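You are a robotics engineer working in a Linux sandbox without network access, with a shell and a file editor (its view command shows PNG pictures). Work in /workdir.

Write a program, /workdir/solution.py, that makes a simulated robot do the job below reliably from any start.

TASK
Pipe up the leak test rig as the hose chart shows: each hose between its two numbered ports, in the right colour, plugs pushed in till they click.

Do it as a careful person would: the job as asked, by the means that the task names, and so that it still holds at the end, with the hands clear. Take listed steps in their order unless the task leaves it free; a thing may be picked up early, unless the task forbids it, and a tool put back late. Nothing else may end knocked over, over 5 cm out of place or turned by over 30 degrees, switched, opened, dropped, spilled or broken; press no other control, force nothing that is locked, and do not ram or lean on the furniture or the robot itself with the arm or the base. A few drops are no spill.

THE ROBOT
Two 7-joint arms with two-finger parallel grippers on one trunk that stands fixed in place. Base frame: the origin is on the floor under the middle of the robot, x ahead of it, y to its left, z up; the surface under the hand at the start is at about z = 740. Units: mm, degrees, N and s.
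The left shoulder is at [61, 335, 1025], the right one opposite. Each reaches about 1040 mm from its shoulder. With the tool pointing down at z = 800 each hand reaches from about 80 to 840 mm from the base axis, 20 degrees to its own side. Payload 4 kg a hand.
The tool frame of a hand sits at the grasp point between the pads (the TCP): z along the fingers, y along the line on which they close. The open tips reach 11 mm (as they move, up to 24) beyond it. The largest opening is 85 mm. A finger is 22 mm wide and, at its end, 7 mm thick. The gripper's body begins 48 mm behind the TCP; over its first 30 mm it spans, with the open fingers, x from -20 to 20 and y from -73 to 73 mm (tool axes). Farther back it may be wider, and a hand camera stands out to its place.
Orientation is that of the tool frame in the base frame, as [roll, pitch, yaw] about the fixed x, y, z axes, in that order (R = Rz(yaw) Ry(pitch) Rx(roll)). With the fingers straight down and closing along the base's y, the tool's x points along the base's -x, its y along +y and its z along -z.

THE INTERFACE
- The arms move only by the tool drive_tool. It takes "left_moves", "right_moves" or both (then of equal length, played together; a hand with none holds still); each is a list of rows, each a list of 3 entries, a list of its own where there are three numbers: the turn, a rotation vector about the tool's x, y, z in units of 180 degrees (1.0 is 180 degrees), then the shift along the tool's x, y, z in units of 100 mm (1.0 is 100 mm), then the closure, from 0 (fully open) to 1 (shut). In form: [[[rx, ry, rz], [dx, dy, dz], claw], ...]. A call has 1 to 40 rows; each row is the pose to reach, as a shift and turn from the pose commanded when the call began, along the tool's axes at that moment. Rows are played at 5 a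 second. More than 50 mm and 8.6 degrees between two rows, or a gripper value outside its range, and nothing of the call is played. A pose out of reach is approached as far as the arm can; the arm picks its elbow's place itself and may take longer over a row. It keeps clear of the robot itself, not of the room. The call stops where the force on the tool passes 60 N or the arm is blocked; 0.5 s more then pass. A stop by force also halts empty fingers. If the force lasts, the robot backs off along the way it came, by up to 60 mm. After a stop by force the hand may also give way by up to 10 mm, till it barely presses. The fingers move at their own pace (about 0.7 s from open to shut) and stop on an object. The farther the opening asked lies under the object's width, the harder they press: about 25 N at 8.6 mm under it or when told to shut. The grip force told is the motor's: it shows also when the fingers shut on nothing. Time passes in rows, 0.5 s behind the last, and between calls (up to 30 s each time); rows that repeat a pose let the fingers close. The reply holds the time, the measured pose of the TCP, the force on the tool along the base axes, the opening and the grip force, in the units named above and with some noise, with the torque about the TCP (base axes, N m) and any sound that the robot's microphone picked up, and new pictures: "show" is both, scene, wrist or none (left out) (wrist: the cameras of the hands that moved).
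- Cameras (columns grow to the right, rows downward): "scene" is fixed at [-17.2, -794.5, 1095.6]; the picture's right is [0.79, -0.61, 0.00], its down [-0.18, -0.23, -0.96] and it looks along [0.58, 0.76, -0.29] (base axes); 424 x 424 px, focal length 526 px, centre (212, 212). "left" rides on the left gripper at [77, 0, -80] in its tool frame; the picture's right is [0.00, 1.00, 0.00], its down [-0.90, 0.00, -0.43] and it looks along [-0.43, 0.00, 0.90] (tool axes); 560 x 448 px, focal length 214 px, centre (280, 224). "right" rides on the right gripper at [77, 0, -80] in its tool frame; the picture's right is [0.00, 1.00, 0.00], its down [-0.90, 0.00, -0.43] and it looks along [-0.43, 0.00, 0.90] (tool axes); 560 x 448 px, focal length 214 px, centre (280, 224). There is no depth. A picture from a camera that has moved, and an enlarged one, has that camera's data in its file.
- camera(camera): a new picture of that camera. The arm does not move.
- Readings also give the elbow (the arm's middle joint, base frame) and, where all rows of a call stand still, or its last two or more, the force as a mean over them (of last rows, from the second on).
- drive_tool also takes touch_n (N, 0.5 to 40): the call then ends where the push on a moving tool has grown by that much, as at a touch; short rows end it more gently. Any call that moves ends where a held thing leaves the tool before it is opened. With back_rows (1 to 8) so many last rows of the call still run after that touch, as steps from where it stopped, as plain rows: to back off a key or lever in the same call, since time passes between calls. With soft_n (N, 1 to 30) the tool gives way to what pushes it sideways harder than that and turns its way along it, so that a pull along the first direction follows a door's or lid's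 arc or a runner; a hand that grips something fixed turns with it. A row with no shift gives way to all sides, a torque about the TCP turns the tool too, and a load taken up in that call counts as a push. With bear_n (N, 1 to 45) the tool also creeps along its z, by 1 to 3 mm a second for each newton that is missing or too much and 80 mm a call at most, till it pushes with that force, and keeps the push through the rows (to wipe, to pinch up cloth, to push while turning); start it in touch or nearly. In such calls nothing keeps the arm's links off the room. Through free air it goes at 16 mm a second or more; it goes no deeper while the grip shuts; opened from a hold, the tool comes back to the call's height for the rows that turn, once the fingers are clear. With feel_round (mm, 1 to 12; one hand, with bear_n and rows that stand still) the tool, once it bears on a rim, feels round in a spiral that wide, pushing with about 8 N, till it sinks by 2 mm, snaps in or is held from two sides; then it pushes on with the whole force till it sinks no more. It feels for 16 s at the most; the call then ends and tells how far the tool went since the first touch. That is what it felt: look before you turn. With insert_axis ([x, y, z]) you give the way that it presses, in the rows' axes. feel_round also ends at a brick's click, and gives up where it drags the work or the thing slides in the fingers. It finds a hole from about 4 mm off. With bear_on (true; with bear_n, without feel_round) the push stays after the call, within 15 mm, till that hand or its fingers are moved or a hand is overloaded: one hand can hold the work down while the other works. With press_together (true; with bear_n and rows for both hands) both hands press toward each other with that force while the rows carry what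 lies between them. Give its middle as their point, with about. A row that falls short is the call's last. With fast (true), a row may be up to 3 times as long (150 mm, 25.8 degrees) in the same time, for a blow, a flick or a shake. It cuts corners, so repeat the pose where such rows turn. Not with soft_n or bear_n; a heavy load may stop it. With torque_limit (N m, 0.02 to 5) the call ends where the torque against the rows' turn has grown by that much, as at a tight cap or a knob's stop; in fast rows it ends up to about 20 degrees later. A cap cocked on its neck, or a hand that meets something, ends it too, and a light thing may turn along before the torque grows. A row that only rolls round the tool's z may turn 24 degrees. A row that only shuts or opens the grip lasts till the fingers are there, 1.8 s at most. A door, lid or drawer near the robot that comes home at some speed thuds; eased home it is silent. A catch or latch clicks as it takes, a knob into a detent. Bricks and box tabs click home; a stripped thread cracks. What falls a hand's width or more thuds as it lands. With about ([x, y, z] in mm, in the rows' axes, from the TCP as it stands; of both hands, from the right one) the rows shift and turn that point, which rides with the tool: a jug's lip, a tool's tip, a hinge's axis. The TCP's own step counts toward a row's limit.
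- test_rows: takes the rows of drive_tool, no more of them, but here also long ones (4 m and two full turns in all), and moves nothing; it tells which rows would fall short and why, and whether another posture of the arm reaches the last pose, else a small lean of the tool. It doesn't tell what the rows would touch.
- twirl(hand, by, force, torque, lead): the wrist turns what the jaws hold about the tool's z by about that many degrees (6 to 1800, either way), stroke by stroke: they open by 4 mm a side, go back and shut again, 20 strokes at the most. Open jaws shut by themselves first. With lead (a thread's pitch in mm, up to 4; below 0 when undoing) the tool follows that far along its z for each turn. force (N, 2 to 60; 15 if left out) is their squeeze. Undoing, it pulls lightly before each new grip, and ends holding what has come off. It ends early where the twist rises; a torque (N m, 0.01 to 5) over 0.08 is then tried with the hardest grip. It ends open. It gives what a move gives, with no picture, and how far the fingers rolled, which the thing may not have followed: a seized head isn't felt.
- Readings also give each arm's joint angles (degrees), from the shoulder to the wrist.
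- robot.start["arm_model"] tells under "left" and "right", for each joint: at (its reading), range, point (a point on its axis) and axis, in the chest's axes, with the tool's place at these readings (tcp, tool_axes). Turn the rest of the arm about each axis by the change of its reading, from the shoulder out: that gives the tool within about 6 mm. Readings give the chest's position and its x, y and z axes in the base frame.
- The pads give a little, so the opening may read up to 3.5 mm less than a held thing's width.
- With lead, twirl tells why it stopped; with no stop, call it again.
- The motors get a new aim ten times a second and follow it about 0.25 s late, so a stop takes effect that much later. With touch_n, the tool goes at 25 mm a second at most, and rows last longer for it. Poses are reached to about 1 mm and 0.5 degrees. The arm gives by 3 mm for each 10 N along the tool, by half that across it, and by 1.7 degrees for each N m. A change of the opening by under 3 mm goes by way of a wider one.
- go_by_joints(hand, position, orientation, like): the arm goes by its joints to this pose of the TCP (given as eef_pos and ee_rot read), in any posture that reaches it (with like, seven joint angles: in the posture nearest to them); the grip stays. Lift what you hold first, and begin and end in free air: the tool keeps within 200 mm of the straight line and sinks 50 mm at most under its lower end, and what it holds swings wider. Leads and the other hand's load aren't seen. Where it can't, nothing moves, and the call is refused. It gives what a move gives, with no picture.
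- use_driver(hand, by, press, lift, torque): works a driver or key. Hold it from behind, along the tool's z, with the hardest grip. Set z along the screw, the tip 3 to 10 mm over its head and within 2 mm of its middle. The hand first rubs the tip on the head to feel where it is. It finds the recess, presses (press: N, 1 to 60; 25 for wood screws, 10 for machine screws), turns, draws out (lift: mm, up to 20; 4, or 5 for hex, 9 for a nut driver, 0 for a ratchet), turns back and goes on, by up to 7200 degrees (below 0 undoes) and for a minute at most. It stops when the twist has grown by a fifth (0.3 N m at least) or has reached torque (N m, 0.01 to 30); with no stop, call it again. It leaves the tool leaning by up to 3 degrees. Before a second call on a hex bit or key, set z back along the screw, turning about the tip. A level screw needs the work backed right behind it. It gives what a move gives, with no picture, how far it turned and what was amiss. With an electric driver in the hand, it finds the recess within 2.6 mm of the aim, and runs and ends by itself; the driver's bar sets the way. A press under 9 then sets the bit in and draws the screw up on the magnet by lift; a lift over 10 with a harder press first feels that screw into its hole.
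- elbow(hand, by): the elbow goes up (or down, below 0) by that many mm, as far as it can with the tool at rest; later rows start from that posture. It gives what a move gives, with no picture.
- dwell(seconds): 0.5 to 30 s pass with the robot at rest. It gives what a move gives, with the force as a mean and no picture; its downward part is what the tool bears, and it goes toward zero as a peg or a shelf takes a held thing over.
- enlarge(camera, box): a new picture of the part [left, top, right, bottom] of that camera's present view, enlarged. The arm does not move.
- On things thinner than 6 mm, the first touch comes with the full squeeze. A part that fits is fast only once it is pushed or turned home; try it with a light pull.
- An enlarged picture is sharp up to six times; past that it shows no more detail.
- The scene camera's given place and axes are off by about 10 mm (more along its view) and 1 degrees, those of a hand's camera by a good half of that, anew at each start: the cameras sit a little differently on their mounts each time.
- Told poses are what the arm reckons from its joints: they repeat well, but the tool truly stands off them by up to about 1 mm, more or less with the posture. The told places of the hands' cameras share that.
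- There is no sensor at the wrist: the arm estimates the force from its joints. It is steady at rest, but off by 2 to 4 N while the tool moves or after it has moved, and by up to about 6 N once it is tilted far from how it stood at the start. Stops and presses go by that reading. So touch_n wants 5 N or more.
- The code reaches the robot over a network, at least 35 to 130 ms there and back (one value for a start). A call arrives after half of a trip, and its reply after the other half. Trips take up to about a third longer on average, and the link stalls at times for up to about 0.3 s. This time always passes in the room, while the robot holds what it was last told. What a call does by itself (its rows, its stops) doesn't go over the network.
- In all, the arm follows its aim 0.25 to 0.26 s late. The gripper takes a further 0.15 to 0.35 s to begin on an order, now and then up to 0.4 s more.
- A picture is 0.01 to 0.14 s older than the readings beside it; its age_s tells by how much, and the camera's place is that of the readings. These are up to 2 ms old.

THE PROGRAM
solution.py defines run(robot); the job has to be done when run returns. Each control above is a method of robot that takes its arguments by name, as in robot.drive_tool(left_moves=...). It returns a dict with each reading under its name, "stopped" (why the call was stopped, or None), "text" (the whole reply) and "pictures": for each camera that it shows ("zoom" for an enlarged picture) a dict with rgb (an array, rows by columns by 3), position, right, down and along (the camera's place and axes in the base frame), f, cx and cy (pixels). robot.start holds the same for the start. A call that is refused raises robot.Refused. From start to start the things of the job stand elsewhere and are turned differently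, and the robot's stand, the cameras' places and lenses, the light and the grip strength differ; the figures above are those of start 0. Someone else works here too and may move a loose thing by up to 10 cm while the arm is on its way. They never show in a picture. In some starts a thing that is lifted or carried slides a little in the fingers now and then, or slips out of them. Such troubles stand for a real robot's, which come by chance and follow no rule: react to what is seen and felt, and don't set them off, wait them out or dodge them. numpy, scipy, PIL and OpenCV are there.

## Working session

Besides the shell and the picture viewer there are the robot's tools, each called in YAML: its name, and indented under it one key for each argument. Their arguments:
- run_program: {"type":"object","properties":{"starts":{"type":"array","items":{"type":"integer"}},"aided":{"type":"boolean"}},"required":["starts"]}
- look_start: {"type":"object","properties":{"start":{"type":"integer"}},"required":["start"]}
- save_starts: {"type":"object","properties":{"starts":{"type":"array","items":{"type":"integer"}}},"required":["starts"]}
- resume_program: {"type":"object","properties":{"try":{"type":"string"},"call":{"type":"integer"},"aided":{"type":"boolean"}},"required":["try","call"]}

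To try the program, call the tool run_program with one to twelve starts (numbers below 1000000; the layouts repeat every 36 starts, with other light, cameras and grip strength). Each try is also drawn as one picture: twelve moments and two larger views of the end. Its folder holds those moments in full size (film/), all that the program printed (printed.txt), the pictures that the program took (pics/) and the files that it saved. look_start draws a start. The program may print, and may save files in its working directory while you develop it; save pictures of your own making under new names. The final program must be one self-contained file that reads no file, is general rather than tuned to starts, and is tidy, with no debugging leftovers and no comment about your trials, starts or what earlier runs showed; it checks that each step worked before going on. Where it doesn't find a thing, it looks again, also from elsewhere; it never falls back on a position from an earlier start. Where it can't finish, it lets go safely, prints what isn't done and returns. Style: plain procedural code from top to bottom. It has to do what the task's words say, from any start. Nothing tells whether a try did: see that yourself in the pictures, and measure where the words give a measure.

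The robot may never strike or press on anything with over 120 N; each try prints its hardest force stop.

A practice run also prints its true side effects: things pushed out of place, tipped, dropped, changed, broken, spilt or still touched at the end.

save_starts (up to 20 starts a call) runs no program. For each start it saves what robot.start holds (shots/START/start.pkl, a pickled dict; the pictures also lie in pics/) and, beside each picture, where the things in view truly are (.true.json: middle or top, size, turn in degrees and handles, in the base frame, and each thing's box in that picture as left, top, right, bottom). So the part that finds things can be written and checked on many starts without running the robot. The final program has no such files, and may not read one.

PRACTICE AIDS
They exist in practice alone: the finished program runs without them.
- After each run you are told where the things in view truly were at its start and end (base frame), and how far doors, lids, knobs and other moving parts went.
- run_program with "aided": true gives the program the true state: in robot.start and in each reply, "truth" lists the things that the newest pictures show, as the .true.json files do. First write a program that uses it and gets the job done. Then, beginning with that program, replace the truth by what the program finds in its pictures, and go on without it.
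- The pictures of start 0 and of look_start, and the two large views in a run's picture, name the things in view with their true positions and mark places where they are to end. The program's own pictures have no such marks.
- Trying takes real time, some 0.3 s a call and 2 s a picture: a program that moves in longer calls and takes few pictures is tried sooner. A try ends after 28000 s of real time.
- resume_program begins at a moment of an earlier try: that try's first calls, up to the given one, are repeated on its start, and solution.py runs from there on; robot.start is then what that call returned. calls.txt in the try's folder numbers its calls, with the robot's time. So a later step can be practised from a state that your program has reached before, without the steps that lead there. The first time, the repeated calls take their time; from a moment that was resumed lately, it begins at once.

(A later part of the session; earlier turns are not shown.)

```bash
cd /workdir; sed -n 1,520p solution.py
```

```text
"""Pipe up the leak test rig as its hose chart shows."""
import contextlib
import itertools

import cv2
import numpy as np
from scipy import ndimage
from scipy.optimize import least_squares
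from scipy.spatial import cKDTree
from scipy.spatial.transform import Rotation

HANDS = ("left", "right")
SIDE = {"left": 1, "right": -1}
OTHER = {"left": "right", "right": "left"}
SHOULDER = {hand: np.array([61.0, 335.0 * SIDE[hand], 1025.0]) for hand in HANDS}
EASY_POSTURE = [-5, 25, -40, 82, 20, 84, 145]   # joint angles that leave either arm room to work
COLOURS = ("red", "blue", "yellow")
UP = np.array([0.0, 0.0, 1.0])

TABLE = 740.0         # height of the bench top
EDGE = 336.0          # from the rig's face to the bench's front edge
PORTS = 16
PORT_HEIGHT = 31.0    # of the ports' axes over the bench
RING = 8.5            # outer radius of a port's brass ring
HOLE = 3.5            # radius of a port's hole

BODY = 16.0           # from a plug's middle to either end of its hexagonal body
CORNER = 8.25         # from a plug's axis to the edges of its body
NOSE = 14.0           # length of the metal nose in front of the body
CONE = 8.0            # length of the black cone behind the body
HOSE_RADIUS = 3.0
HOSE_LENGTH = 343.0   # from cone to cone

TIPS = 24.3           # how far the nearly shut fingers reach beyond the TCP
LEAN = 15.0           # of the hand towards the hose, for reach and a view of the port
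LOOP_DEPTH = 175.0    # a fitted hose covers what lies nearer to the rig than this

READINGS = {}                                     # the newest readings of the robot
OPENING = {hand: 85.0 for hand in HANDS}          # the opening last asked of each hand
ERRORS = {hand: np.zeros(13) for hand in HANDS}   # of the joints (degrees), the camera's place (mm) and its turn
MISSED = []                                       # places where a grip came to nothing
CLICKED = set()                                   # the ports whose plugs were heard to click
RIG = {}                                          # ports, and the axes 'ahead' and 'left'


class Unfinished(Exception):
    """The job cannot be carried on."""


def unit(v):
    return v / np.linalg.norm(v, axis=-1, keepdims=True)


def heading(v):
    return np.degrees(np.arctan2(v[1], v[0]))


def level(yaw):
    return np.array([np.cos(np.radians(yaw)), np.sin(np.radians(yaw)), 0.0])


def turn(vector):
    """Rotation matrix of a rotation vector in degrees."""
    return cv2.Rodrigues(np.radians(vector))[0]


def angle_between(a, b):
    return np.degrees(Rotation.from_matrix(a.T @ b).magnitude())


def at_height(place, height):
    return np.array([place[0], place[1], TABLE + height])


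# ---------------------------------------------------------------- moving

def attitude(yaw=0.0, lean=0.0, roll=0.0):
    """Tool axes of a hand that points down, with its tips swung towards yaw by lean."""
    swing = Rotation.from_euler("xyz", [roll, -lean, yaw], degrees=True).as_matrix()
    return swing @ np.diag([-1.0, 1.0, -1.0])


def joint_lines(hand):
    """The line on which each joint of an arm now turns: its direction and its moment about the origin."""
    model = READINGS["arm_model"][hand]
    place, axes, lines = np.array(READINGS["chest position"]), np.array(READINGS["chest axes"]).T, []
    for point, axis, angle in zip(np.array(model["point"]), np.array(model["axis"]),
                                  np.subtract(READINGS[hand + "_joint angles"], model["at"])):
        lines.append([*axes @ axis, *np.cross(place + axes @ point, axes @ axis)])
        place, axes = place + axes @ (point - turn(angle * axis) @ point), axes @ turn(angle * axis)
    return np.array(lines)


def trued(pose, lines, errors):
    """A pose that an arm has reckoned from its joints, set right for the errors of their readings."""
    twist = errors[:7] @ lines
    swing = turn(twist[:3])
    return swing @ pose[0] + np.radians(twist[3:]), swing @ pose[1]


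def tool_pose(hand):
    axes = Rotation.from_euler("xyz", READINGS[hand + "_ee_rot"], degrees=True).as_matrix()
    return trued((READINGS[hand + "_eef_pos"], axes), joint_lines(hand), ERRORS[hand])


def row_count(start, goal, step):
    return int(np.ceil(max(np.linalg.norm(goal[0] - start[0]) / step,
                           angle_between(start[1], goal[1]) / 8.2, 0.01)))


def rows_through(hand, path, counts):
    """Rows that lead from the present pose through the poses of path, counts[i] to each."""
    origin, frame = last = tool_pose(hand)
    claw = float(np.clip(1 - OPENING[hand] / 85, 0, 1))
    rows = []
    for pose, count in zip(path, counts):
        swing = Rotation.from_matrix(last[1].T @ pose[1]).as_rotvec(degrees=True)
        for part in np.arange(1, count + 1) / count:
            place = last[0] + part * (pose[0] - last[0])
            spin = Rotation.from_matrix(frame.T @ last[1] @ turn(part * swing)).as_rotvec()
            rows.append([(spin / np.pi).tolist(), (frame.T @ (place - origin) / 100).tolist(), claw])
        last = pose
    return rows


def eased(rows):
    """The rows averaged over a second, which is about one swing of a hanging hose."""
    values = np.array([[0] * 6] * 2 + [row[0] + row[1] for row in rows + rows[-1:] * 2])
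    values = ndimage.uniform_filter1d(values, 5, axis=0, mode="nearest")
    return [[row[:3], row[3:], rows[0][2]] for row in values.tolist()]


def has_arrived(hand, pose):
    place, axes = tool_pose(hand)
    return np.linalg.norm(place - pose[0]) < 8 and angle_between(axes, pose[1]) < 2.5


def move_hands(robot, paths, step=48.0, rest=0, ease=False, **options):
    """Move each hand through the poses of its path, together. True if all arrive."""
    legs = [zip([tool_pose(hand)] + path, path) for hand, path in paths.items()]
    counts = [max(row_count(*leg, step) for leg in together) for together in zip(*legs)]
    moves = {}
    for hand, path in paths.items():
        rows = rows_through(hand, path, counts)
        moves[hand + "_moves"] = ((eased(rows[:36]) if ease else rows[:36]) + rows[:36][-1:] * rest)[:40]
    READINGS.update(robot.drive_tool(**moves, **options))
    if sum(counts) > 36 and not READINGS["stopped"]:
        passed = np.sum(np.cumsum(counts) <= 36)
        return move_hands(robot, {hand: path[passed:] for hand, path in paths.items()}, step, rest, ease, **options)
    return not READINGS["stopped"] and all(has_arrived(hand, path[-1]) for hand, path in paths.items())


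def move(robot, hand, *poses, **options):
    return move_hands(robot, {hand: list(poses)}, **options)


def is_wound(hand):
    return np.abs(np.subtract(READINGS[hand + "_joint angles"], EASY_POSTURE)).max() > 95


def unwind(robot, hand, pose):
    """Go to a pose in free air by the joints, into the posture nearest to the easy one."""
    angles = Rotation.from_matrix(pose[1]).as_euler("xyz", degrees=True)
    with contextlib.suppress(robot.Refused):
        READINGS.update(robot.go_by_joints(hand=hand, position=pose[0].tolist(), orientation=angles.tolist(),
                                           like=EASY_POSTURE))


def set_opening(robot, hand, opening):
    """Open or shut the fingers where the hand is; gives the opening that results."""
    OPENING[hand] = opening
    move(robot, hand, tool_pose(hand))
    return READINGS[hand + "_grip_width"]


# ---------------------------------------------------------------- cameras

def bench_grey(view):
    """The colour that the bare bench has in a picture."""
    pixels = view["rgb"][:240:2, ::2].reshape(-1, 3)
    if RIG:
        back, left = np.mgrid[40:320:7, -420:480:7, 0:1][:2]
        spots = project(view, on_bench(back, left, 0)).reshape(-1, 2)
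        spots = spots[np.all((spots > 0) & (spots < [559, 255]), axis=1)].astype(int)
        if len(spots) > 50:
            pixels = view["rgb"][spots[:, 1], spots[:, 0]]
    plain = (np.ptp(pixels, axis=1) < 0.27 * pixels.max(1)) & (pixels.mean(1) > 55)
    return np.median(pixels[plain] if plain.any() else pixels, axis=0) + 0.5


def make_view(hand, picture, grey=None):
    """A picture with its camera's data, its colours scaled so that the bench is 1, 1, 1."""
    left, _, right = np.linalg.svd(np.array([picture[key] for key in ("right", "down", "along")]).T)
    view = {"hand": hand, "rgb": np.array(picture["rgb"], np.float32), "lines": joint_lines(hand),
            "told": (np.array(picture["position"], float), left @ right), "f": picture["f"],
            "centre": np.array([picture["cx"], picture["cy"]]) - 0.5}
    view["grey"] = bench_grey(view) if grey is None else grey
    view["rgb"] /= view["grey"]
    return view


def look(robot, hand):
    return make_view(hand, robot.camera(camera=hand)["pictures"][hand])


def look_closely(robot, hand, middle, zoom, grey=None):
    """An enlarged picture round the given pixel of the hand's camera."""
    half = np.array([280.0, 224.0]) / zoom
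    middle = np.clip(middle, half, [560, 448] - half)
    box = [int(round(side)) for side in (*(middle - half), *(middle + half))]
    return make_view(hand, robot.enlarge(camera=hand, box=box)["pictures"]["zoom"], grey)


def camera_pose(view, errors=None):
    errors = ERRORS[view["hand"]] if errors is None else errors
    place, axes = trued(view["told"], view["lines"], errors)
    return place + axes @ errors[7:10], axes @ turn(errors[10:])


def project(view, points, errors=None):
    place, axes = camera_pose(view, errors)
    local = (points - place) @ axes
    return local[..., :2] / np.maximum(local[..., 2:], 1.0) * view["f"] + view["centre"]


def meet_plane(view, pixels, point, normal):
    """Where the rays of the pixels meet a plane."""
    place, axes = camera_pose(view)
    flat = (pixels - view["centre"]) / view["f"]
    rays = flat @ axes[:, :2].T + axes[:, 2]
    return place + rays * (((point - place) @ normal) / (rays @ normal))[..., None]


def sample(image, pixels):
    """The image's values at an array of pixels; 0 outside."""
    grid = pixels.astype(np.float32).reshape(-1, pixels.shape[-2], 2)
    values = cv2.remap(image, grid, None, cv2.INTER_LINEAR)
    return values.reshape(pixels.shape[:-1] + image.shape[2:])


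def tint(rgb, colour):
    """How much a pixel has of a hose's colour: about 1 on the hose and 0 on grey."""
    r, g, b = rgb[..., 0], rgb[..., 1], rgb[..., 2]
    if colour == "red":
        return (r - g - np.maximum(g - b, 0)) / 0.8
    if colour == "blue":
        return np.minimum(b - r, 3 * (g - r))
    return np.minimum(r, 1.3 * g) - b - np.maximum(r - 1.4 * g, 0)


def purity(rgb, colour):
    """Like tint, but the same in light and in shade."""
    return tint(rgb, colour) / (rgb.max(-1) + 0.08)


def find_edges(view, pixels, normals, reach, inside):
    """Look along each normal for the step out of a region; inside(rgb) is 1 in it and 0 beyond.

    Gives the steps' distances from the pixels, and which of them were found."""
    steps = np.arange(-reach - 2.5, reach + 2.6, 0.5)
    rgb = sample(view["rgb"], pixels[:, None] + steps[:, None] * normals[:, None])
    rgb = ndimage.gaussian_filter1d(rgb, 1.2, axis=1)
    member = np.clip(inside(rgb), 0, 1)
    slope = np.linalg.norm(rgb[:, 2:] - rgb[:, :-2], axis=-1)[:, 3:-3]
    drop = member[:, :-8] - member[:, 8:]
    steps = steps[4:-4]
    worth = slope * np.clip(drop, 0, 0.6) * np.exp(-0.5 * (steps / reach) ** 2)
    best = worth[:, 1:-1].argmax(1) + 1
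    each = np.arange(len(best))
    before, peak, after = (slope[each, best + k] for k in (-1, 0, 1))
    shift = np.clip(0.5 * (after - before) / np.maximum(2 * peak - before - after, 1e-6), -1, 1)
    framed = np.all((pixels > reach + 3) & (pixels < np.array([556, 444]) - reach), axis=1)
    return steps[best] + 0.5 * shift, framed & (drop[each, best] > 0.25) & (peak > 0.02)


# ---------------------------------------------------------------- the rig

def brass(rgb):
    return (np.minimum(rgb[..., 0], 1.3 * rgb[..., 1]) - rgb[..., 2]) / (rgb.sum(-1) + 0.3) / 0.2


def ring_likeness(view, middle, left, half_width, half_height, step):
    """How much each point of an upright patch looks like a port; gives the points too."""
    reach = int(11 / step)
    across, high = (np.arange(-int(half / step) - reach, int(half / step) + reach + 1) * step
                    for half in (half_width, half_height))
    points = middle + across[None, :, None] * left + high[:, None, None] * UP
    rgb = sample(view["rgb"], project(view, points))
    radius = np.hypot(*np.mgrid[-reach:reach + 1, -reach:reach + 1]) * step
    ring = cv2.GaussianBlur(((radius > HOLE) & (radius < RING)).astype(np.float32), (0, 0), 1 / step)
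    yellow = brass(rgb)
    likeness = cv2.matchTemplate(yellow, ring, cv2.TM_CCOEFF_NORMED)
    contrast = cv2.matchTemplate(yellow, ring, cv2.TM_CCOEFF) / np.sum((ring - ring.mean()) ** 2)
    return likeness * np.clip(contrast / 0.3, 0, 1), points[reach:-reach, reach:-reach]


def spot_rings(view):
    """Rough places of all that looks like a port, taken to be at the ports' height."""
    height = (TABLE + PORT_HEIGHT) * UP
    found = []
    for x in np.arange(400.0, 950.0, 8.0):
        likeness, points = ring_likeness(view, height + [x, 0, 0], level(90), 650, 5, 1.0)
        peaks = (likeness > 0.6) & (likeness == ndimage.maximum_filter(likeness, 21))
        found += zip(likeness[peaks], meet_plane(view, project(view, points[peaks]), height, UP))
    rings = []
    for _, place in sorted(found, key=lambda ring: -ring[0]):
        if all(np.linalg.norm(place - other) > 25 for other in rings):
            rings.append(place)
    return np.array(rings).reshape(-1, 3)


def row_of_rings(rings):
    """The largest set of rings that lie in one row across the bench, from left to right."""
    best = rings[:0]
    for a, b in itertools.combinations(rings, 2):
        along = unit(a - b)
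        row = rings[np.abs((rings - a) @ np.cross(along, UP)) < 7]
        if abs(along[1]) > 0.8 and len(row) > len(best):
            best = row
    return best[np.argsort(-best[:, 1])]


def ring_pixel(view, port, left, search):
    """The pixel of the middle of the ring that is expected near port, or None."""
    likeness, points = ring_likeness(view, port, left, search, search, 0.5)
    if likeness.max() < 0.55:
        return None
    port = points.reshape(-1, 3)[likeness.argmax()]
    angles = np.radians(np.arange(0, 360, 10))[:, None]
    spokes = np.cos(angles) * left + np.sin(angles) * UP
    rim = project(view, port + RING * spokes)
    along = unit(np.roll(rim, 1, 0) - np.roll(rim, -1, 0))
    normals = along[:, ::-1] * [1, -1]
    normals *= np.sign(np.sum(normals * (rim - rim.mean(0)), axis=1))[:, None]
    offsets, seen = find_edges(view, rim, normals, max(1.5, np.ptp(rim[:, 0]) / 12), brass)
    if seen.sum() < 24:
        return None
    design = np.c_[normals, np.ones(len(rim))][seen]
    fit = least_squares(lambda x: design @ x - offsets[seen], np.zeros(3), loss="cauchy", f_scale=0.3)
    return project(view, port) + fit.x[:2] if np.median(np.abs(fit.fun)) < 0.5 else None


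def adjust(views, sightings, ports):
    """Fit the row of ports and the errors of the arms and their cameras to sightings (view, port, column, row)."""
    hands = sorted({view["hand"] for view in views})
    likely = np.tile([0.08] * 7 + [5, 5, 9, 0.7, 0.7, 0.7], len(hands))

    def parts_of(x):
        errors, (offset, slope, height), lanes, sway = np.split(x, np.cumsum([len(likely), 3, len(ports)]))
        row = np.c_[offset + slope / 100 * lanes, lanes, np.full(len(ports), height)]
        return dict(zip(hands, errors.reshape(-1, 13))), row, sway.reshape(-1, 3)

    def misfit(x):
        errors, row, sway = parts_of(x)
        gaps = [x[:len(likely)] / likely, sway.ravel() / 0.15, (row - ports).ravel() / 30]
        for index, view in enumerate(views):
            own = sightings[sightings[:, 0] == index]
            pixels = project(view, row[own[:, 1].astype(int)] + sway[index], errors[view["hand"]])
            gaps.append((pixels - own[:, 2:]).ravel() / 0.2)
        return np.concatenate(gaps)

    slope, offset = np.polyfit(ports[:, 1], ports[:, 0], 1)
    start = np.r_[np.ravel([ERRORS[hand] for hand in hands]), offset, 100 * slope, ports[:, 2].mean(), ports[:, 1],
                  np.zeros(3 * len(views))]
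    errors, row, _ = parts_of(least_squares(misfit, start, loss="soft_l1", f_scale=1.5, x_scale="jac", max_nfev=30).x)
    ERRORS.update(errors)
    return row


def sight_ports(views, ports, search):
    left = unit(ports[0] - ports[-1])
    sightings = []
    for (index, view), (number, port) in itertools.product(enumerate(views), enumerate(ports)):
        pixel = ring_pixel(view, port, left, search)
        if pixel is not None:
            sightings.append([index, number, *pixel])
    return np.array(sightings).reshape(-1, 4)


def refine_row(views, ports, stages):
    """Adjust the ports to the views in stages (how many views, how far off a ring is looked for).
    Gives those that two views or more bear out."""
    for count, search in stages:
        if len(ports) < 2:
            return ports
        sightings = sight_ports(views[:count], ports, search)
        ports = adjust(views[:count], sightings, ports)
    return ports[np.bincount(sightings[:, 1].astype(int), minlength=len(ports)) > 1]


def row_in(views, rows):
    """The whole row of ports. Each hand's row is first made true by its own views, the nearest to its first
    view first, since a camera that sits askew would else take one ring for the next."""
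    ports = np.concatenate([refine_row(views[k::2], row, ((2, 15), (3, 15), (99, 12), (99, 5)))
                            for k, row in enumerate(rows)])
    ports = ports[np.argsort(-ports[:, 1])]
    return refine_row(views, ports[np.diff(ports[:, 1], prepend=np.inf) < -20], ((99, 7), (99, 3)))


def look_with_both(robot, places, axes):
    move_hands(robot, {hand: [(place, axes)] for hand, place in zip(HANDS, places)}, rest=1)
    return [look(robot, hand) for hand in HANDS]


def look_round(robot, middle):
    """Views of the rig from many sides, by the left and the right hand in turn."""
    def places(offset):
        return np.array([middle + offset + SIDE[hand] * 200 * level(90) for hand in HANDS])

    halfway = (places([-90, 0, 100]) + [tool_pose(hand)[0] for hand in HANDS]) / 2
    views = look_with_both(robot, halfway, attitude(0, 38))
    for *offset, yaw, lean, roll in ((-90, 0, 100, 0, 40, 0), (-90, -55, 95, 26, 34, 0), (-85, -45, 95, 0, 32, 18),
                                     (-60, 0, 115, 0, 12, 0), (-85, 45, 95, 0, 32, -18),
                                     (-90, 55, 95, -26, 34, 0), (-60, 0, 70, 0, 30, 0),
                                     (-110, 130, 170, 0, 10, 0), (-200, 0, 150, 0, 5, 0), (-110, -130, 170, 0, 10, 0)):
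        views += look_with_both(robot, places(offset), attitude(yaw, lean, roll))
    return views


def measure_rig(robot):
    """Find the ports, and learn how the hands' cameras sit by seeing them from many sides."""
    for x, y, z, lean in ((470, 0, 940, 38), (500, 70, 970, 32), (440, -70, 960, 38), (420, 30, 1000, 25)):
        ERRORS.update({hand: np.zeros(13) for hand in HANDS})
        views = look_with_both(robot, [np.array([x, y + SIDE[hand] * 160.0, z]) for hand in HANDS], attitude(0, lean))
        rows = [row_of_rings(spot_rings(view)) for view in views]
        if min(len(row) for row in rows) < 6:
            continue
        ports = row_in(views + look_round(robot, (rows[0][0] + rows[1][-1]) / 2), rows)
        if len(ports) == PORTS and np.ptp(np.diff(ports[:, 1])) < 15:
            left = unit(ports[0] - ports[-1])
            RIG.update(ports=ports, left=left, ahead=np.cross(left, UP), middle=ports.mean(0) * [1, 1, 0])
            return
    raise Unfinished("the rig's %d ports were not found" % PORTS)


def on_bench(back, left, height):
    """The point so far back from the rig's face, left of its middle and over the bench."""
    return RIG["middle"] - back * RIG["ahead"] + left * RIG["left"] + (TABLE + height) * UP


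def bench_place(points):
    """How far points are back from the rig's face, left of its middle and over the bench."""
    offsets = points - on_bench(0, 0, 0)
    return -offsets @ RIG["ahead"], offsets @ RIG["left"], offsets @ UP


# ---------------------------------------------------------------- the chart

def flat_card(view):
    """The largest white card in the view, upright and square on, with its paper at 1, 1, 1."""
    light = cv2.GaussianBlur(view["rgb"][..., 0], (0, 0), 1.0)
    paper = light > 0.72 * np.percentile(light, 92)
    paper = ndimage.binary_opening(ndimage.binary_fill_holes(paper), np.ones((15, 15)))
    outlines = cv2.findContours(paper.astype(np.uint8), cv2.RETR_EXTERNAL, cv2.CHAIN_APPROX_NONE)[0]
    if not outlines:
        return None
    outline = max(outlines, key=cv2.contourArea)
    corners = cv2.approxPolyN(outline, 4, ensure_convex=True).reshape(-1, 2).astype(np.float32)
    if len(corners) != 4:
        return None
    places = meet_plane(view, corners, on_bench(-150, 0, 0), RIG["ahead"])
    places -= places.mean(0)
    order = np.argsort(np.arctan2(places[:, 2], places @ RIG["left"]))
    frame = np.float32([[800, 600], [0, 600], [0, 0], [800, 0]])
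    card = cv2.warpPerspective(view["rgb"], cv2.getPerspectiveTransform(corners[order], frame), (800, 600))
    return card / np.percentile(card.reshape(-1, 3), 75, axis=0)


def chart_lines(card):
    """For each line that hangs from the row of ports: its colour, its column and the row of its end."""
    lines = []
    for colour in COLOURS:
        ink = tint(card, colour)
        ink = ink > 0.4 * np.percentile(ink, 99)
        ink &= ~ndimage.binary_dilation(ndimage.binary_opening(ink, np.ones((16, 24))), iterations=30)
        strokes = ndimage.binary_opening(ndimage.binary_closing(ink, np.ones((14, 1))), np.ones((22, 1)))
        for rows, columns in ndimage.find_objects(ndimage.label(strokes)[0]):
            lines.append((colour, (columns.start + columns.stop) // 2, rows.start, rows.stop, ink))
    top = np.median([line[2] for line in lines] or [0])
    return sorted((line for line in lines if abs(line[2] - top) < 20), key=lambda line: line[1])


def chart_links(card):
    """The hoses that the card's diagram shows, as (colour, left port, right port); None if unclear."""
    lines = chart_lines(card)
    links = []
    for (first, a), (second, b) in itertools.combinations(enumerate(lines), 2):
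        if a[0] == b[0] and abs(a[3] - b[3]) < 14:
            bar = a[4][min(a[3], b[3]) - 10:max(a[3], b[3]) + 2, a[1]:b[1]]
            if bar.any(0).mean() > 0.7:
                links.append((a[0], first, second))
    return links if sorted(port for link in links for port in link[1:]) == list(range(PORTS)) else None


def read_chart(robot):
    for back, left, height, lean in ((130, 90, 350, 62), (110, 40, 330, 62), (150, 130, 330, 66),
                                     (90, 70, 370, 55)):
        move_hands(robot, {"left": [(on_bench(back, left, height), attitude(0, lean))],
                           "right": [(on_bench(200, -330, 300), attitude())]}, rest=1)
        view = look(robot, "left")
        for zoom in (1.8, 1.4):
            middle = project(view, on_bench(-150, 0, 230))
            card = flat_card(look_closely(robot, "left", middle, zoom, view["grey"]))
            links = None if card is None else chart_links(card)
            if links:
                return links
    raise Unfinished("the hose chart could not be read")


# ---------------------------------------------------------------- the space over the bench

CELL = np.array([2.0, 2.0, 3.0])     # size of a voxel
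GRID = (240, 520, 46)                # voxels ahead, to the left and up


def grid_corner():
    return on_bench(476, -500, -33)


def voxel_of(points):
```

```bash
cd /workdir; sed -n 520,1040p solution.py
```

```text
def voxel_of(points):
    """Index of each point's voxel in a flattened volume; points outside go to the empty rim."""
    cells = np.rint((points - grid_corner()) / CELL).astype(int)
    return np.ravel_multi_index(np.moveaxis(cells, -1, 0), GRID, mode="clip")


def place_of(voxels):
    return np.stack(np.unravel_index(voxels, GRID), -1) * CELL + grid_corner()


def votes(view):
    """Each pixel's vote for red, blue, yellow and black along its ray, and the votes' weights."""
    rgb = view["rgb"]
    tints = np.stack([tint(rgb, colour) for colour in COLOURS], -1)
    strongest = np.clip(cv2.dilate(tints, np.ones((5, 5))), 0.4, 0.7)
    shown = np.clip((tints / strongest - 0.2) / 0.75, 0, 1)
    black = np.clip((0.9 - rgb.max(-1, keepdims=True)) / 0.4, 0, 1) * (1 - shown.max(-1, keepdims=True))
    shown = np.concatenate([shown, black], -1)
    weights = 1 - 0.8 * (shown.max(-1, keepdims=True) - shown)
    fingers = cv2.morphologyEx(black, cv2.MORPH_OPEN, np.ones((13, 13)))
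    fingers[:250] = 0
    weights[cv2.dilate(fingers, np.ones((17, 17))) > 0.5] = 0
    return np.log(0.1 + 0.9 * shown) * weights, weights


def carve(views):
    """For red, blue, yellow and black: how well all views agree that it fills each voxel."""
    total, weight = np.zeros((2, GRID[2], GRID[0], GRID[1], 4), np.float32)
    for view in views:
        place, axes = camera_pose(view)
        lens = np.array([[view["f"], 0, view["centre"][0]], [0, view["f"], view["centre"][1]], [0, 0, 1]])
        images = votes(view)
        for layer in range(1, GRID[2] - 1):
            plane = np.c_[[0, CELL[1], 0], [CELL[0], 0, 0], grid_corner() + layer * CELL[2] * UP - place]
            for volume, image in zip((total, weight), images):
                volume[layer] += cv2.warpPerspective(image, lens @ axes.T @ plane, (GRID[1], GRID[0]),
                                                     flags=cv2.INTER_LINEAR | cv2.WARP_INVERSE_MAP)
    agreed = np.exp(total / (weight + 1e-3)) * np.clip(weight - 0.8, 0, 1)
    agreed[:, [0, -1]] = agreed[:, :, [0, -1]] = 0
    return dict(zip(COLOURS + ("black",), np.ascontiguousarray(agreed.transpose(3, 1, 2, 0))))


# ---------------------------------------------------------------- plugs

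def plug_axes(nose, up=UP):
    """Columns: along the nose, to the side, and up."""
    side = unit(np.cross(up, nose))
    return np.array([nose, side, np.cross(nose, side)]).T


def plug_points(plug, along):
    """Points of a plug's axis, so far ahead of its middle."""
    return plug["middle"] + np.multiply.outer(along, plug["nose"])


def outline_of(view, plug, axes):
    """Points on the edge of a plug's coloured body as the view has it, in the plug's own axes,
    and the outward normals there in the picture."""
    middle, angles = plug["middle"], np.radians(np.arange(0, 360, 60) + plug.get("roll", 0))
    corners = np.array([[end, CORNER * np.sin(a), CORNER * np.cos(a)] for end in (-BODY, BODY) for a in angles])
    pixels = project(view, middle + corners @ axes.T)
    hull = cv2.convexHull(pixels.astype(np.float32), returnPoints=False).ravel()
    points, normals = [], []
    for a, b in zip(hull, np.roll(hull, -1)):
        if "roll" in plug:
            parts = np.array([0.9, 0.93, 0.96]) if a // 6 != b // 6 else np.linspace(0.15, 0.85, 7)
            parts = 1 - parts if a // 6 > b // 6 else parts
        else:
            parts = np.linspace(0.1, 0.9, 9) if a // 6 != b // 6 else np.array([0.3, 0.7])
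        points += [corners[a] + part * (corners[b] - corners[a]) for part in parts]
        normals += [unit(pixels[b] - pixels[a] + 1e-6)[::-1] * [1, -1]] * len(parts)
    points, normals = np.array(points), np.array(normals)
    eye = (camera_pose(view)[0] - middle) @ axes
    across = unit(np.cross([1, 0, 0], eye))
    clear = (points[:, 0] > -BODY + 0.1) | (np.abs(points @ across) > 5.5) | (eye[0] > -BODY)
    points, normals = points[clear], normals[clear]
    if eye[0] < -BODY - 10:
        arc = np.radians([-50, -25, 0, 25, 50])[:, None]
        spokes = np.cos(arc) * np.cross(across, [1, 0, 0]) + np.sin(arc) * across
        base, inner = ([-BODY, 0, 0] + radius * spokes for radius in (4.9, 3.9))
        ends = project(view, middle + np.array([base, inner - [0.5, 0, 0]]) @ axes.T)
        points, normals = np.r_[points, base], np.r_[normals, unit(ends[1] - ends[0])]
    return points, normals


def edge_sightings(view, plug, axes, reach):
    """Where the view shows the edges of a plug, within reach (mm) of where they are expected."""
    points, normals = outline_of(view, plug, axes)
    pixels = project(view, plug["middle"] + points @ axes.T)
    place, camera = camera_pose(view)
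    scale = view["f"] / max((plug["middle"] - place) @ camera[:, 2], 1)
    core = sample(view["rgb"], project(view, plug_points(plug, np.arange(-12, 13, 3.0))))
    full = max(np.percentile(purity(core, plug["colour"]), 70), 0.22)
    offsets, seen = find_edges(view, pixels, normals, max(1.5, reach * scale),
                               lambda rgb: purity(rgb, plug["colour"]) / full * 1.2)
    return view, points[seen], normals[seen], (pixels + offsets[:, None] * normals)[seen], len(points)


def fit_plug(views, plug, reaches=(3.0, 1.5), up=UP, doubt=(4, 4, 4, 1, 12, 12)):
    """Fit a plug's body to its edges in the views. The doubt about the first guess is given along,
    across and up in mm, and for roll, pitch and yaw in degrees. 'support' is the share of edges that fit."""
    first, frame = plug["middle"], plug_axes(plug["nose"], up)

    def pose(x):
        return first + frame @ x[:3], frame @ turn(x[3:])

    def misfit(x):
        middle, axes = pose(x)
        gaps = [np.sum((project(view, middle + points @ axes.T) - pixels) * normals, axis=1)
                / (0.25 + view["f"] / 4000) for view, points, normals, pixels, _ in sightings]
        return np.concatenate(gaps + [x / doubt])

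    x = np.zeros(6)
    for reach in reaches:
        sightings = [edge_sightings(view, plug, pose(x)[1], reach) for view in views]
        fit = least_squares(misfit, x, loss="cauchy", f_scale=2.0, max_nfev=12)
        x = fit.x
        plug = dict(plug, middle=pose(x)[0], nose=pose(x)[1][:, 0])
    expected = sum(sighting[4] for sighting in sightings)
    return dict(plug, support=np.sum(np.abs(fit.fun[:-6]) < 2.5) / max(expected, 1))


def views_of(views, point):
    """The views that show a point clear of the picture's edge and of the fingers."""
    return [view for view in views if np.all(np.abs(project(view, point) - [280, 132]) < [265, 120])]


def plug_likeness(volumes, colour, voxels, nose):
    """How much the voxels look like the middle of a plug with its cone and the start of its hose."""
    own, black = volumes[colour], volumes["black"]
    marks = [(own, 1 / 15, along, side) for along in (-13, -7, 0, 7, 13) for side in (-5, 0, 5)]
    marks += [(own, -0.4, -20, 0), (black, 0.2, -19, 0), (black, 0.2, -21, 0), (own, 0.15, -28, 0),
              (own, 0.15, -34, 0), (own, -0.15, 21, -3), (own, -0.15, 21, 3), (own, -0.1, -27, -8),
              (own, -0.1, -27, 8), (own, -0.1, 0, -11), (own, -0.1, 0, 11)]
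    offsets = np.rint([[*mark[2:], 0] for mark in marks] @ plug_axes(nose).T / CELL) @ [GRID[1] * GRID[2], GRID[2], 1]
    return sum(weight * volume.take(voxels + int(offset), mode="clip")
               for (volume, weight, _, _), offset in zip(marks, offsets))


def plug_guesses(volumes, colour):
    """Poses at which the voxels look like a plug; the likeliest first."""
    voxels = np.flatnonzero(ndimage.uniform_filter(volumes[colour], (4, 4, 1)) > 0.72)
    back, _, height = bench_place(place_of(voxels))
    possible = (back > 10) & (height > 5) & (height < 62)
    voxels, height = voxels[possible], height[possible]
    best, noses = np.zeros(len(voxels)), np.zeros((len(voxels), 3))
    for yaw, pitch in itertools.product(range(0, 360, 10), (0, -14, 14, -28, 28, -42, -56)):
        nose = level(yaw) * np.cos(np.radians(pitch)) + UP * np.sin(np.radians(pitch))
        score = plug_likeness(volumes, colour, voxels, nose) - abs(pitch) / 400 - height / 300
        noses[score > best] = nose
        best = np.maximum(best, score)
    order = np.argsort(-best)[:np.sum(best > 0.8)]
    return [{"colour": colour, "middle": middle, "nose": nose, "score": score}
            for middle, nose, score in zip(place_of(voxels[order]), noses[order], best[order])]


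def overlap(plug, other):
    """Whether two plugs would take up the same room."""
    along = np.array([-20.0, -12, -4, 4, 12])
    gaps = plug_points(plug, along)[:, None] - plug_points(other, along)
    return np.sum(np.linalg.norm(gaps * [1, 1, 0.6], axis=-1).min(1) < 9) >= 2


def loose_plugs(views, volumes, colour, seated, count):
    """Up to count plugs of a colour that lie about."""
    found, guesses = [], plug_guesses(volumes, colour)
    for other in seated:
        guesses = [guess for guess in guesses if not overlap(guess, other)]
    for _ in range(count + 3):
        if guesses:
            found.append(fit_plug(views_of(views, guesses[0]["middle"]), guesses[0]))
            guesses = [guess for guess in guesses[1:] if not overlap(guess, guesses[0])]
    plugs = []
    for plug in sorted(found, key=lambda plug: -plug["score"] - plug["support"]):
        if plug["score"] + plug["support"] > 1.55 and not any(overlap(plug, other) for other in plugs + seated):
            plugs.append(plug)
    return plugs[:count]


def plug_in_port(views, volumes, port):
    """The plug that sticks in a port, with how far it stands 'out' of its seat; or None."""
    middles = RIG["ports"][port] - np.multiply.outer(BODY + np.arange(0, NOSE, 2), RIG["ahead"])
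    scores = np.array([plug_likeness(volumes, colour, voxel_of(middles), RIG["ahead"]) for colour in COLOURS])
    colour, place = np.unravel_index(scores.argmax(), scores.shape)
    if scores.max() < 0.62:
        return None
    plug = {"colour": COLOURS[colour], "middle": middles[place], "nose": RIG["ahead"], "score": scores.max()}
    plug = fit_plug(views_of(views, plug["middle"]), plug, doubt=(4, 0.2, 0.15, 5, 1, 1))
    out = bench_place(plug["middle"])[0] - BODY
    return dict(plug, port=port, out=out) if plug["score"] + plug["support"] > 1.1 else None


# ---------------------------------------------------------------- hoses

STRIDE = 5.0    # between the points of a traced hose


def without_plugs(own, plugs):
    """The voxels of a colour with those of the plugs dimmed, so that no trace runs through them."""
    own = own.copy()
    body = np.mgrid[-BODY:BODY:1.5, -6:6.1:1.5, -6:6.1:1.5].reshape(3, -1).T
    for plug in plugs:
        own.put(voxel_of(plug["middle"] + body @ plug_axes(plug["nose"]).T), 0.3)
    return own


def traces(own, plug, length):
    """Likely courses of a plug's hose over a length: their points, last directions and costs."""
    bends = np.array([(a, b) for a in range(-24, 25, 8) for b in range(-24, 25, 8) if np.hypot(a, b) < 25
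                      and (a == 0 or b == 0 or np.hypot(a, b) < 12 or abs(a) == abs(b))], float)
    stiffness = 0.12 * np.sum(bends ** 2, axis=1) / 100
    paths = plug_points(plug, np.array([[-BODY - CONE]]))
    ways, costs = -plug["nose"][None], np.zeros(1)
    for _ in range(round(length / STRIDE)):
        side = unit(np.cross(ways, UP) + 1e-6)
        turned = unit(ways[:, None] + np.radians(bends) @ np.stack([side, np.cross(side, ways)], 1))
        ends = paths[:, -1:] + STRIDE * turned
        back, _, height = bench_place(ends - HOSE_RADIUS * UP)
        totals = (costs[:, None] + stiffness + 2 * (1 - own.take(voxel_of(ends)))
                  + np.abs(height) / 300 + 0.3 * ((height < -2) & (back < EDGE))).ravel()
        turned, ends = turned.reshape(-1, 3), ends.reshape(-1, 3)
        order = np.argsort(totals)[:4000]
        states = np.rint(np.c_[ends[order] / [3, 3, 5], turned[order] * 3]) @ 509.0 ** np.arange(6)[::-1]
        kept = order[np.sort(np.unique(states, return_index=True)[1])[:700]]
        paths = np.concatenate([paths[kept // len(bends)], ends[kept, None]], 1)
        ways, costs = turned[kept], totals[kept]
    return paths, ways, costs


def right_way_round(own, plug):
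    """The plug, turned end for end if its hose plainly leaves it at what was taken for its nose."""
    turned = dict(plug, nose=-plug["nose"])
    return turned if traces(own, plug, 60)[2][0] > 15 and traces(own, turned, 60)[2][0] < 5 else plug


def join(first, second):
    """The best whole hose that two plugs' half traces make: its cost and its points."""
    gaps = second[0][None, :, -1] - first[0][:, None, -1]
    along = np.einsum("ijk,ik->ij", gaps, first[1])
    across = np.sum(gaps ** 2, axis=-1) - along ** 2
    misfit = across / 12 + along ** 2 / 50 + 12 * (1 + first[1] @ second[1].T)
    costs = first[2][:, None] + second[2] + np.minimum(misfit, 30)
    a, b = np.unravel_index(costs.argmin(), costs.shape)
    points = ndimage.gaussian_filter1d(np.r_[first[0][a], second[0][b, -2::-1]], 0.8, 0, mode="nearest")
    run = np.r_[0, np.cumsum(np.linalg.norm(np.diff(points, axis=0), axis=1))]
    even = np.linspace(0, run[-1], len(points))
    return costs[a, b], np.array([np.interp(even, run, values) for values in points.T]).T


def pairings(items):
    """All ways to take the items in pairs; of an odd number, one is left over."""
    if len(items) < 2:
        yield []
        return
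    if len(items) % 2:
        yield from pairings(items[1:])
    for other in items[1:]:
        for rest in pairings([item for item in items[1:] if item != other]):
            yield [(items[0], other)] + rest


def trace_hoses(own, plugs, surcharge):
    """Pair the plugs of one colour by following their hoses; surcharge(a, b) adds what else is known.

    Each hose has its plugs, its points, and the margin by which it beats other pairings.
    A plug that is left over makes a hose with one plug and half its points."""
    own = without_plugs(own, plugs)
    halves = [traces(own, plug, HOSE_LENGTH / 2) for plug in plugs]
    joined = {pair: join(halves[pair[0]], halves[pair[1]])
              for pair in itertools.combinations(range(len(plugs)), 2)}

    def cost_of(pairing):
        shared = sum(np.sum(cKDTree(joined[a][1]).query(joined[b][1])[0] < 3.5)
                     for a, b in itertools.combinations(pairing, 2))
        return 0.5 * shared + sum(joined[a, b][0] + surcharge(plugs[a], plugs[b]) for a, b in pairing)

    ranked = sorted((cost_of(pairing), pairing) for pairing in pairings(list(range(len(plugs)))))
    least, best = ranked[0]
    hoses = [{"colour": plugs[0]["colour"], "plugs": [plugs[k] for k in pair], "points": joined[pair][1],
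              "margin": min([cost - least for cost, pairing in ranked if pair not in pairing] + [99])}
             for pair in best]
    return hoses + [{"colour": plug["colour"], "plugs": [plug], "points": halves[k][0][0], "margin": 0}
                    for k, plug in enumerate(plugs) if not any(k in pair for pair in best)]


def covered_plug(views, volumes, plugs):
    """Of an odd number of plugs one lacks its mate, which may lie under another hose or against a plug.
    Gives that mate, in a list, if enough of it shows where the hose ends."""
    colour = plugs[0]["colour"]
    lone = trace_hoses(volumes[colour], plugs, lambda *pair: 0)[-1]["plugs"][0]
    volumes = {**volumes, colour: without_plugs(volumes[colour], plugs)}
    path = traces(volumes[colour], lone, HOSE_LENGTH - 10)[0][0]
    guesses = []
    for yaw, along, rise in itertools.product(range(-15, 16, 5), range(32, 53, 2), (0, -3, 3, -6, 6)):
        nose = level(heading(path[-1] - path[-4]) + yaw)
        middle = path[-1] + along * nose + rise * UP
        guesses.append({"colour": colour, "middle": middle, "nose": nose,
                        "score": plug_likeness(volumes, colour, voxel_of(middle), nose)})
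    guess = max(guesses, key=lambda guess: guess["score"])
    plug = fit_plug(views_of(views, guess["middle"]), guess)
    return [plug] if plug["score"] + plug["support"] > 1.1 and not any(overlap(plug, other) for other in plugs) else []


# ---------------------------------------------------------------- the whole scene

def obstacles(volumes, plugs, hoses):
    """Balls that fill all that lies on the bench: rows of x, y, z, radius."""
    box = np.r_[np.mgrid[-BODY:BODY + 1:4, -6.5:7:6.5, 0:8:7].reshape(3, -1).T,
                [[along, 0, 2] for along in (-23, -20, 19, 22, 25, 28)]]
    parts = [np.c_[plug["middle"] + box @ plug_axes(plug["nose"]).T, np.where(np.abs(box[:, 0]) > BODY, 2, 1)]
             for plug in plugs]
    for hose in hoses:
        points = np.r_[hose["points"], (hose["points"][1:] + hose["points"][:-1]) / 2]
        parts.append(np.c_[points, np.full(len(points), HOSE_RADIUS)])
    known = np.concatenate(parts + [np.zeros((1, 4))])
    filled = np.max([ndimage.uniform_filter(volumes[colour], (2, 2, 1)) for colour in COLOURS], axis=0)
    rest = place_of(np.flatnonzero(filled > 0.9))
    back, _, height = bench_place(rest)
    rest = rest[(back > 30) & (height > 2) & (height < 16)]
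    rest = rest[cKDTree(known[:, :3] * [1, 1, 0.4]).query(rest * [1, 1, 0.4])[0] > 7]
    return np.r_[known, np.c_[rest, np.ones(len(rest))]]


def understand(views, links, before=None):
    """Plugs and hoses as the views show them. A loose plug that has lain still since the scene before
    is unlikely to belong to one that has been seated since."""
    volumes = carve(views)
    seated = {port: plug for port in range(PORTS) for plug in [plug_in_port(views, volumes, port)] if plug}
    finished = [{a, b} for _, a, b in links if a in seated and b in seated]
    earlier = before["plugs"] if before else []

    def surcharge(first, second):
        ports = {plug["port"] for plug in (first, second) if "port" in plug}
        if any(ports & link for link in finished):
            return 0 if ports in finished else 10
        return 12 * (bool(ports) and first["still"] != second["still"])

    plugs, hoses = [], []
    for colour in COLOURS:
        own = [plug for plug in seated.values() if plug["colour"] == colour]
        count = 2 * sum(link[0] == colour for link in links) - len(own)
        own += [right_way_round(volumes[colour], plug)
                for plug in loose_plugs(views, volumes, colour, own, max(count, 0))]
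        if len(own) % 2:
            own += covered_plug(views, volumes, own)
        for plug in own:
            plug["still"] = any(np.linalg.norm(plug["middle"] - old["middle"]) < 4 for old in earlier)
        plugs += own
        hoses += trace_hoses(volumes[colour], own, surcharge)
    return {"views": views, "seated": seated, "plugs": plugs, "hoses": hoses,
            "balls": obstacles(volumes, plugs, hoses)}


def hover(robot, places):
    """Bring both hands to these places, pointing down; an arm that is wound up goes by its joints."""
    poses = {hand: (place, attitude(SIDE[hand] * max(SIDE[hand] * heading(place - SHOULDER[hand]), 0)))
             for hand, place in zip(HANDS, places)}
    move_hands(robot, {hand: [pose] for hand, pose in poses.items()})
    for hand, pose in poses.items():
        if not (has_arrived(hand, pose) or move(robot, hand, pose)) or is_wound(hand):
            unwind(robot, hand, pose)


def survey(robot, links, before, shift):
    """Look over the whole bench with both hands; shift moves the viewpoints sideways."""
    rows = [(300, 225, 0), (190, 235, 0), (75, 185, 10)]
    sides = [(350, -120), (120, -350)]
    if sum(bench_place(tool_pose(hand)[0])[1] for hand in HANDS) < 0:
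        sides.reverse()
    hover(robot, [on_bench(300, left + shift, 225) for left in sides[0]])
    views = []
    for lefts, order in zip(sides, (rows, rows[::-1])):
        for back, height, lean in order:
            views += look_with_both(robot, [on_bench(back, left + shift, height) for left in lefts],
                                    attitude(0, lean))
    return understand(views, links, before)


# ---------------------------------------------------------------- grasps

CAMERA_BOX = np.array([77.0, 0, -80]) + 18 * np.array(list(itertools.product((1, -1), repeat=3)))


def spare_reach(hand, place, axes):
    """How much farther the arm could stretch or fold with the tool at this pose."""
    wrist = np.linalg.norm(place - 310 * axes[:, 2] - SHOULDER[hand])
    return min(730 - wrist, wrist - 243)


def half_sizes(rise, opening):
    """Half the width and half the span of the hand, so far up from its finger tips."""
    return (np.interp(rise, [36, 38, 98, 102], [11, 20, 20, 45]),
            opening / 2 + np.interp(rise, [6, 9, 50], [8, 12, 31]))


def room_for(grasp, balls):
    """The least gap between the hand, with what is between its fingers, and the balls."""
    local = (balls[:, :3] - grasp["place"]) @ grasp["axes"]
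    rise = TIPS - local[:, 2]
    width, span = half_sizes(rise + balls[:, 3], grasp["opening"])
    gaps = np.c_[np.abs(local[:, 0]) - width, np.abs(local[:, 1]) - span, -rise]
    gaps = np.linalg.norm(np.maximum(gaps, 0), axis=1) + np.minimum(gaps.max(1), 0)
    return np.min(gaps - balls[:, 3], initial=20)


def clear_of_fixtures(grasp):
    """Whether the hand keeps off the bench, the rig and what stands beside the rig's stretch of bench."""
    rise = np.array([0.0, 9, 25, 38, 50, 75, 102, 150])
    width, span = half_sizes(rise, grasp["opening"])
    corners = [np.c_[a * width, b * span, TIPS - rise] for a in (1, -1) for b in (1, -1)]
    back, left, height = bench_place(grasp["place"] + np.concatenate(corners + [CAMERA_BOX]) @ grasp["axes"].T)
    beyond = np.abs(left) - bench_place(RIG["ports"][0])[1]
    at_rig = (back < np.where(height < 10, 9, 3)) & (height < 85) & (beyond < 60)
    at_bench = (height < 0.5) & (back < EDGE + 8)
    return not np.any(at_rig | at_bench | ((beyond > 185) & (height < 80)))


def priced(grasp, balls, price):
    """The grasp with its room, and its price raised where it is tight or like one that came to nothing."""
    room = room_for(grasp, balls)
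    misses = sum(np.linalg.norm(grasp["point"] - point) < 12 for point in MISSED)
    return dict(grasp, room=room, price=price + 1.5 * max(3.5 - room, 0) + 5 * misses)


def plug_grasps(scene, plug):
    """Ways to grip a plug, the best first. Fingers that come down twisted turn the plug as they shut."""
    frame = plug_axes(plug["nose"])
    local = (scene["balls"][:, :3] - plug["middle"]) @ frame
    own = (np.abs(local[:, 0] - 3) < 27.5) & (np.abs(local[:, 1:]).max(1) < 7.1) & (scene["balls"][:, 3] < 3)
    own |= np.linalg.norm(local - [-BODY - CONE - 5, 0, 0], axis=1) < 7
    balls = scene["balls"][~own & (np.linalg.norm(local, axis=1) < 130)]
    pitch = np.degrees(np.arcsin(plug["nose"][2]))
    marks = plug["middle"] + np.mgrid[-12:13:4, -5:6:10, 0:1].reshape(3, -1).T @ frame.T
    grasps = []
    for along, depth, (opening, twist), lean, roll in itertools.product(
            (-3, 1, -7, -11), (4, 1.5, -1), ((26, 0), (20, 0), (30, 20), (30, -20)), (LEAN, 25, 35), (0, -12, 12)):
        axes, point = frame @ attitude(twist, lean, roll), plug_points(plug, along)
        grasp = {"axes": axes, "opening": opening, "place": point - (TIPS - depth) * axes[:, 2],
                 "point": point, "marks": marks, "colour": plug["colour"], "widths": (12, 18.5)}
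        if -30 < lean + pitch < 40 and clear_of_fixtures(grasp):
            grasps.append(priced(grasp, balls, abs(along + 3) / 6 + (4 - depth) / 3 + abs(26 - opening) / 5
                                 + (lean - LEAN) / 10 + abs(roll) / 8 + abs(twist) / 20))
    return sorted((grasp for grasp in grasps if grasp["room"] > 0 and grasp["price"] < 10),
                  key=lambda grasp: grasp["price"])


def hose_grasps(scene, hose, wanted, spread, leans):
    """Ways to grip a hose within spread of its point number wanted: the two best for each way of
    holding the hand. One that leans grips with the corners of its fingers and leaves a bend as it is."""
    points = hose["points"]
    grasps = {kind: [] for kind in itertools.product((0, 180), leans)}
    for index in range(max(wanted - spread, 3), min(wanted + spread + 1, len(points) - 3)):
        point, tangent = points[index], unit(points[index + 2] - points[index - 2])
        back, _, height = bench_place(point)
        depth = min(7.0, height - 0.8) if back < EDGE + 35 else 7.0
        near = scene["balls"][np.linalg.norm(scene["balls"][:, :3] - point, axis=1) < 110]
        balls = near[cKDTree(points[max(index - 5, 0):index + 6]).query(near[:, :3])[0] > 2.9]
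        for opening, (flip, lean) in itertools.product((20, 14), grasps):
            axes = attitude(heading(tangent) + flip, lean)
            grasp = {"axes": axes, "opening": opening, "point": point, "index": index, "tangent": tangent,
                     "place": point - depth * UP - axes @ [11 * np.sign(lean), 0, TIPS],
                     "marks": points[index - 2:index + 3], "colour": hose["colour"], "widths": (2.5, 8.5)}
            if abs(tangent[2]) < 0.8 and (back < EDGE or depth > 0) and clear_of_fixtures(grasp):
                grasp = priced(grasp, balls, abs(index - wanted) / 4 + (20 - opening) / 4
                               + abs(abs(lean) - leans[0]) / 15)
                grasps[flip, lean] += [grasp] * bool(grasp["room"] > -1)
    return [grasp for kind in grasps.values() for grasp in sorted(kind, key=lambda grasp: grasp["price"])[:2]]


def over(grasp, gap):
    """The pose from which the hand goes straight down its fingers to a grasp."""
    return grasp["place"] - gap * grasp["axes"][:, 2], grasp["axes"]


def lifted_off(pose):
    """Where the hand goes, above all hoses, when it has let go at a pose."""
    place, axes = pose
    return at_height(place - 60 * axes[:, 2], max(175, place[2] - TABLE + 45)), axes


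def is_like(pose, other):
    return np.linalg.norm(pose[0] - other[0]) < 20 and angle_between(pose[1], other[1]) < 9


def in_reach(robot, hand, poses):
    """Whether the arm can go from where it is through these poses."""
    counts = [int(angle_between(a[1], b[1]) / 45) + 1 + int(np.linalg.norm(a[0] - b[0]) / 120)
              for a, b in zip([tool_pose(hand)] + poses, poses)]
    try:
        return "short" not in robot.test_rows(**{hand + "_moves": rows_through(hand, poses, counts)})["text"]
    except robot.Refused:
        return False


def make_room(robot, hand, places):
    """Put the other hand aside, so that this one can work at these places."""
    other = OTHER[hand]
    aside = max(330, max(SIDE[other] * bench_place(np.array(places))[1]) + 380)
    if SIDE[other] * bench_place(tool_pose(other)[0])[1] < aside - 30:
        hover(robot, [on_bench(260, SIDE[each] * (170 if each == hand else aside), 240) for each in HANDS])


def best_plan(robot, plans):
    """Of plans (grasp, poses that follow it), the cheapest that an arm can carry out, with its hand."""
    options = []
    for grasp, poses in plans:
        path = [over(grasp, 135), over(grasp, 0)] + poses + [lifted_off(poses[-1])]
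        wound = max(abs(heading(np.cross(axes[:, 1], UP))) for _, axes in path)
        for hand in HANDS:
            spare = min(spare_reach(hand, *pose) for pose in path)
            across = max(-SIDE[hand] * place[1] for place, _ in path)
            if spare > 0:
                price = grasp["price"] + max(25 - spare, 0) / 25 + across / 300 + max(wound - 100, 0) / 40
                options.append((price, hand, grasp, path))
    refused = []
    for _, hand, grasp, path in sorted(options, key=lambda option: option[0]):
        if len(refused) < 30 and not any(hand == arm and is_like(path[1], old[1]) and is_like(path[-2], old[-2])
                                         for arm, old in refused):
            make_room(robot, hand, [place for place, _ in path])
            if in_reach(robot, hand, path):
                return hand, grasp, path[2:-1]
```

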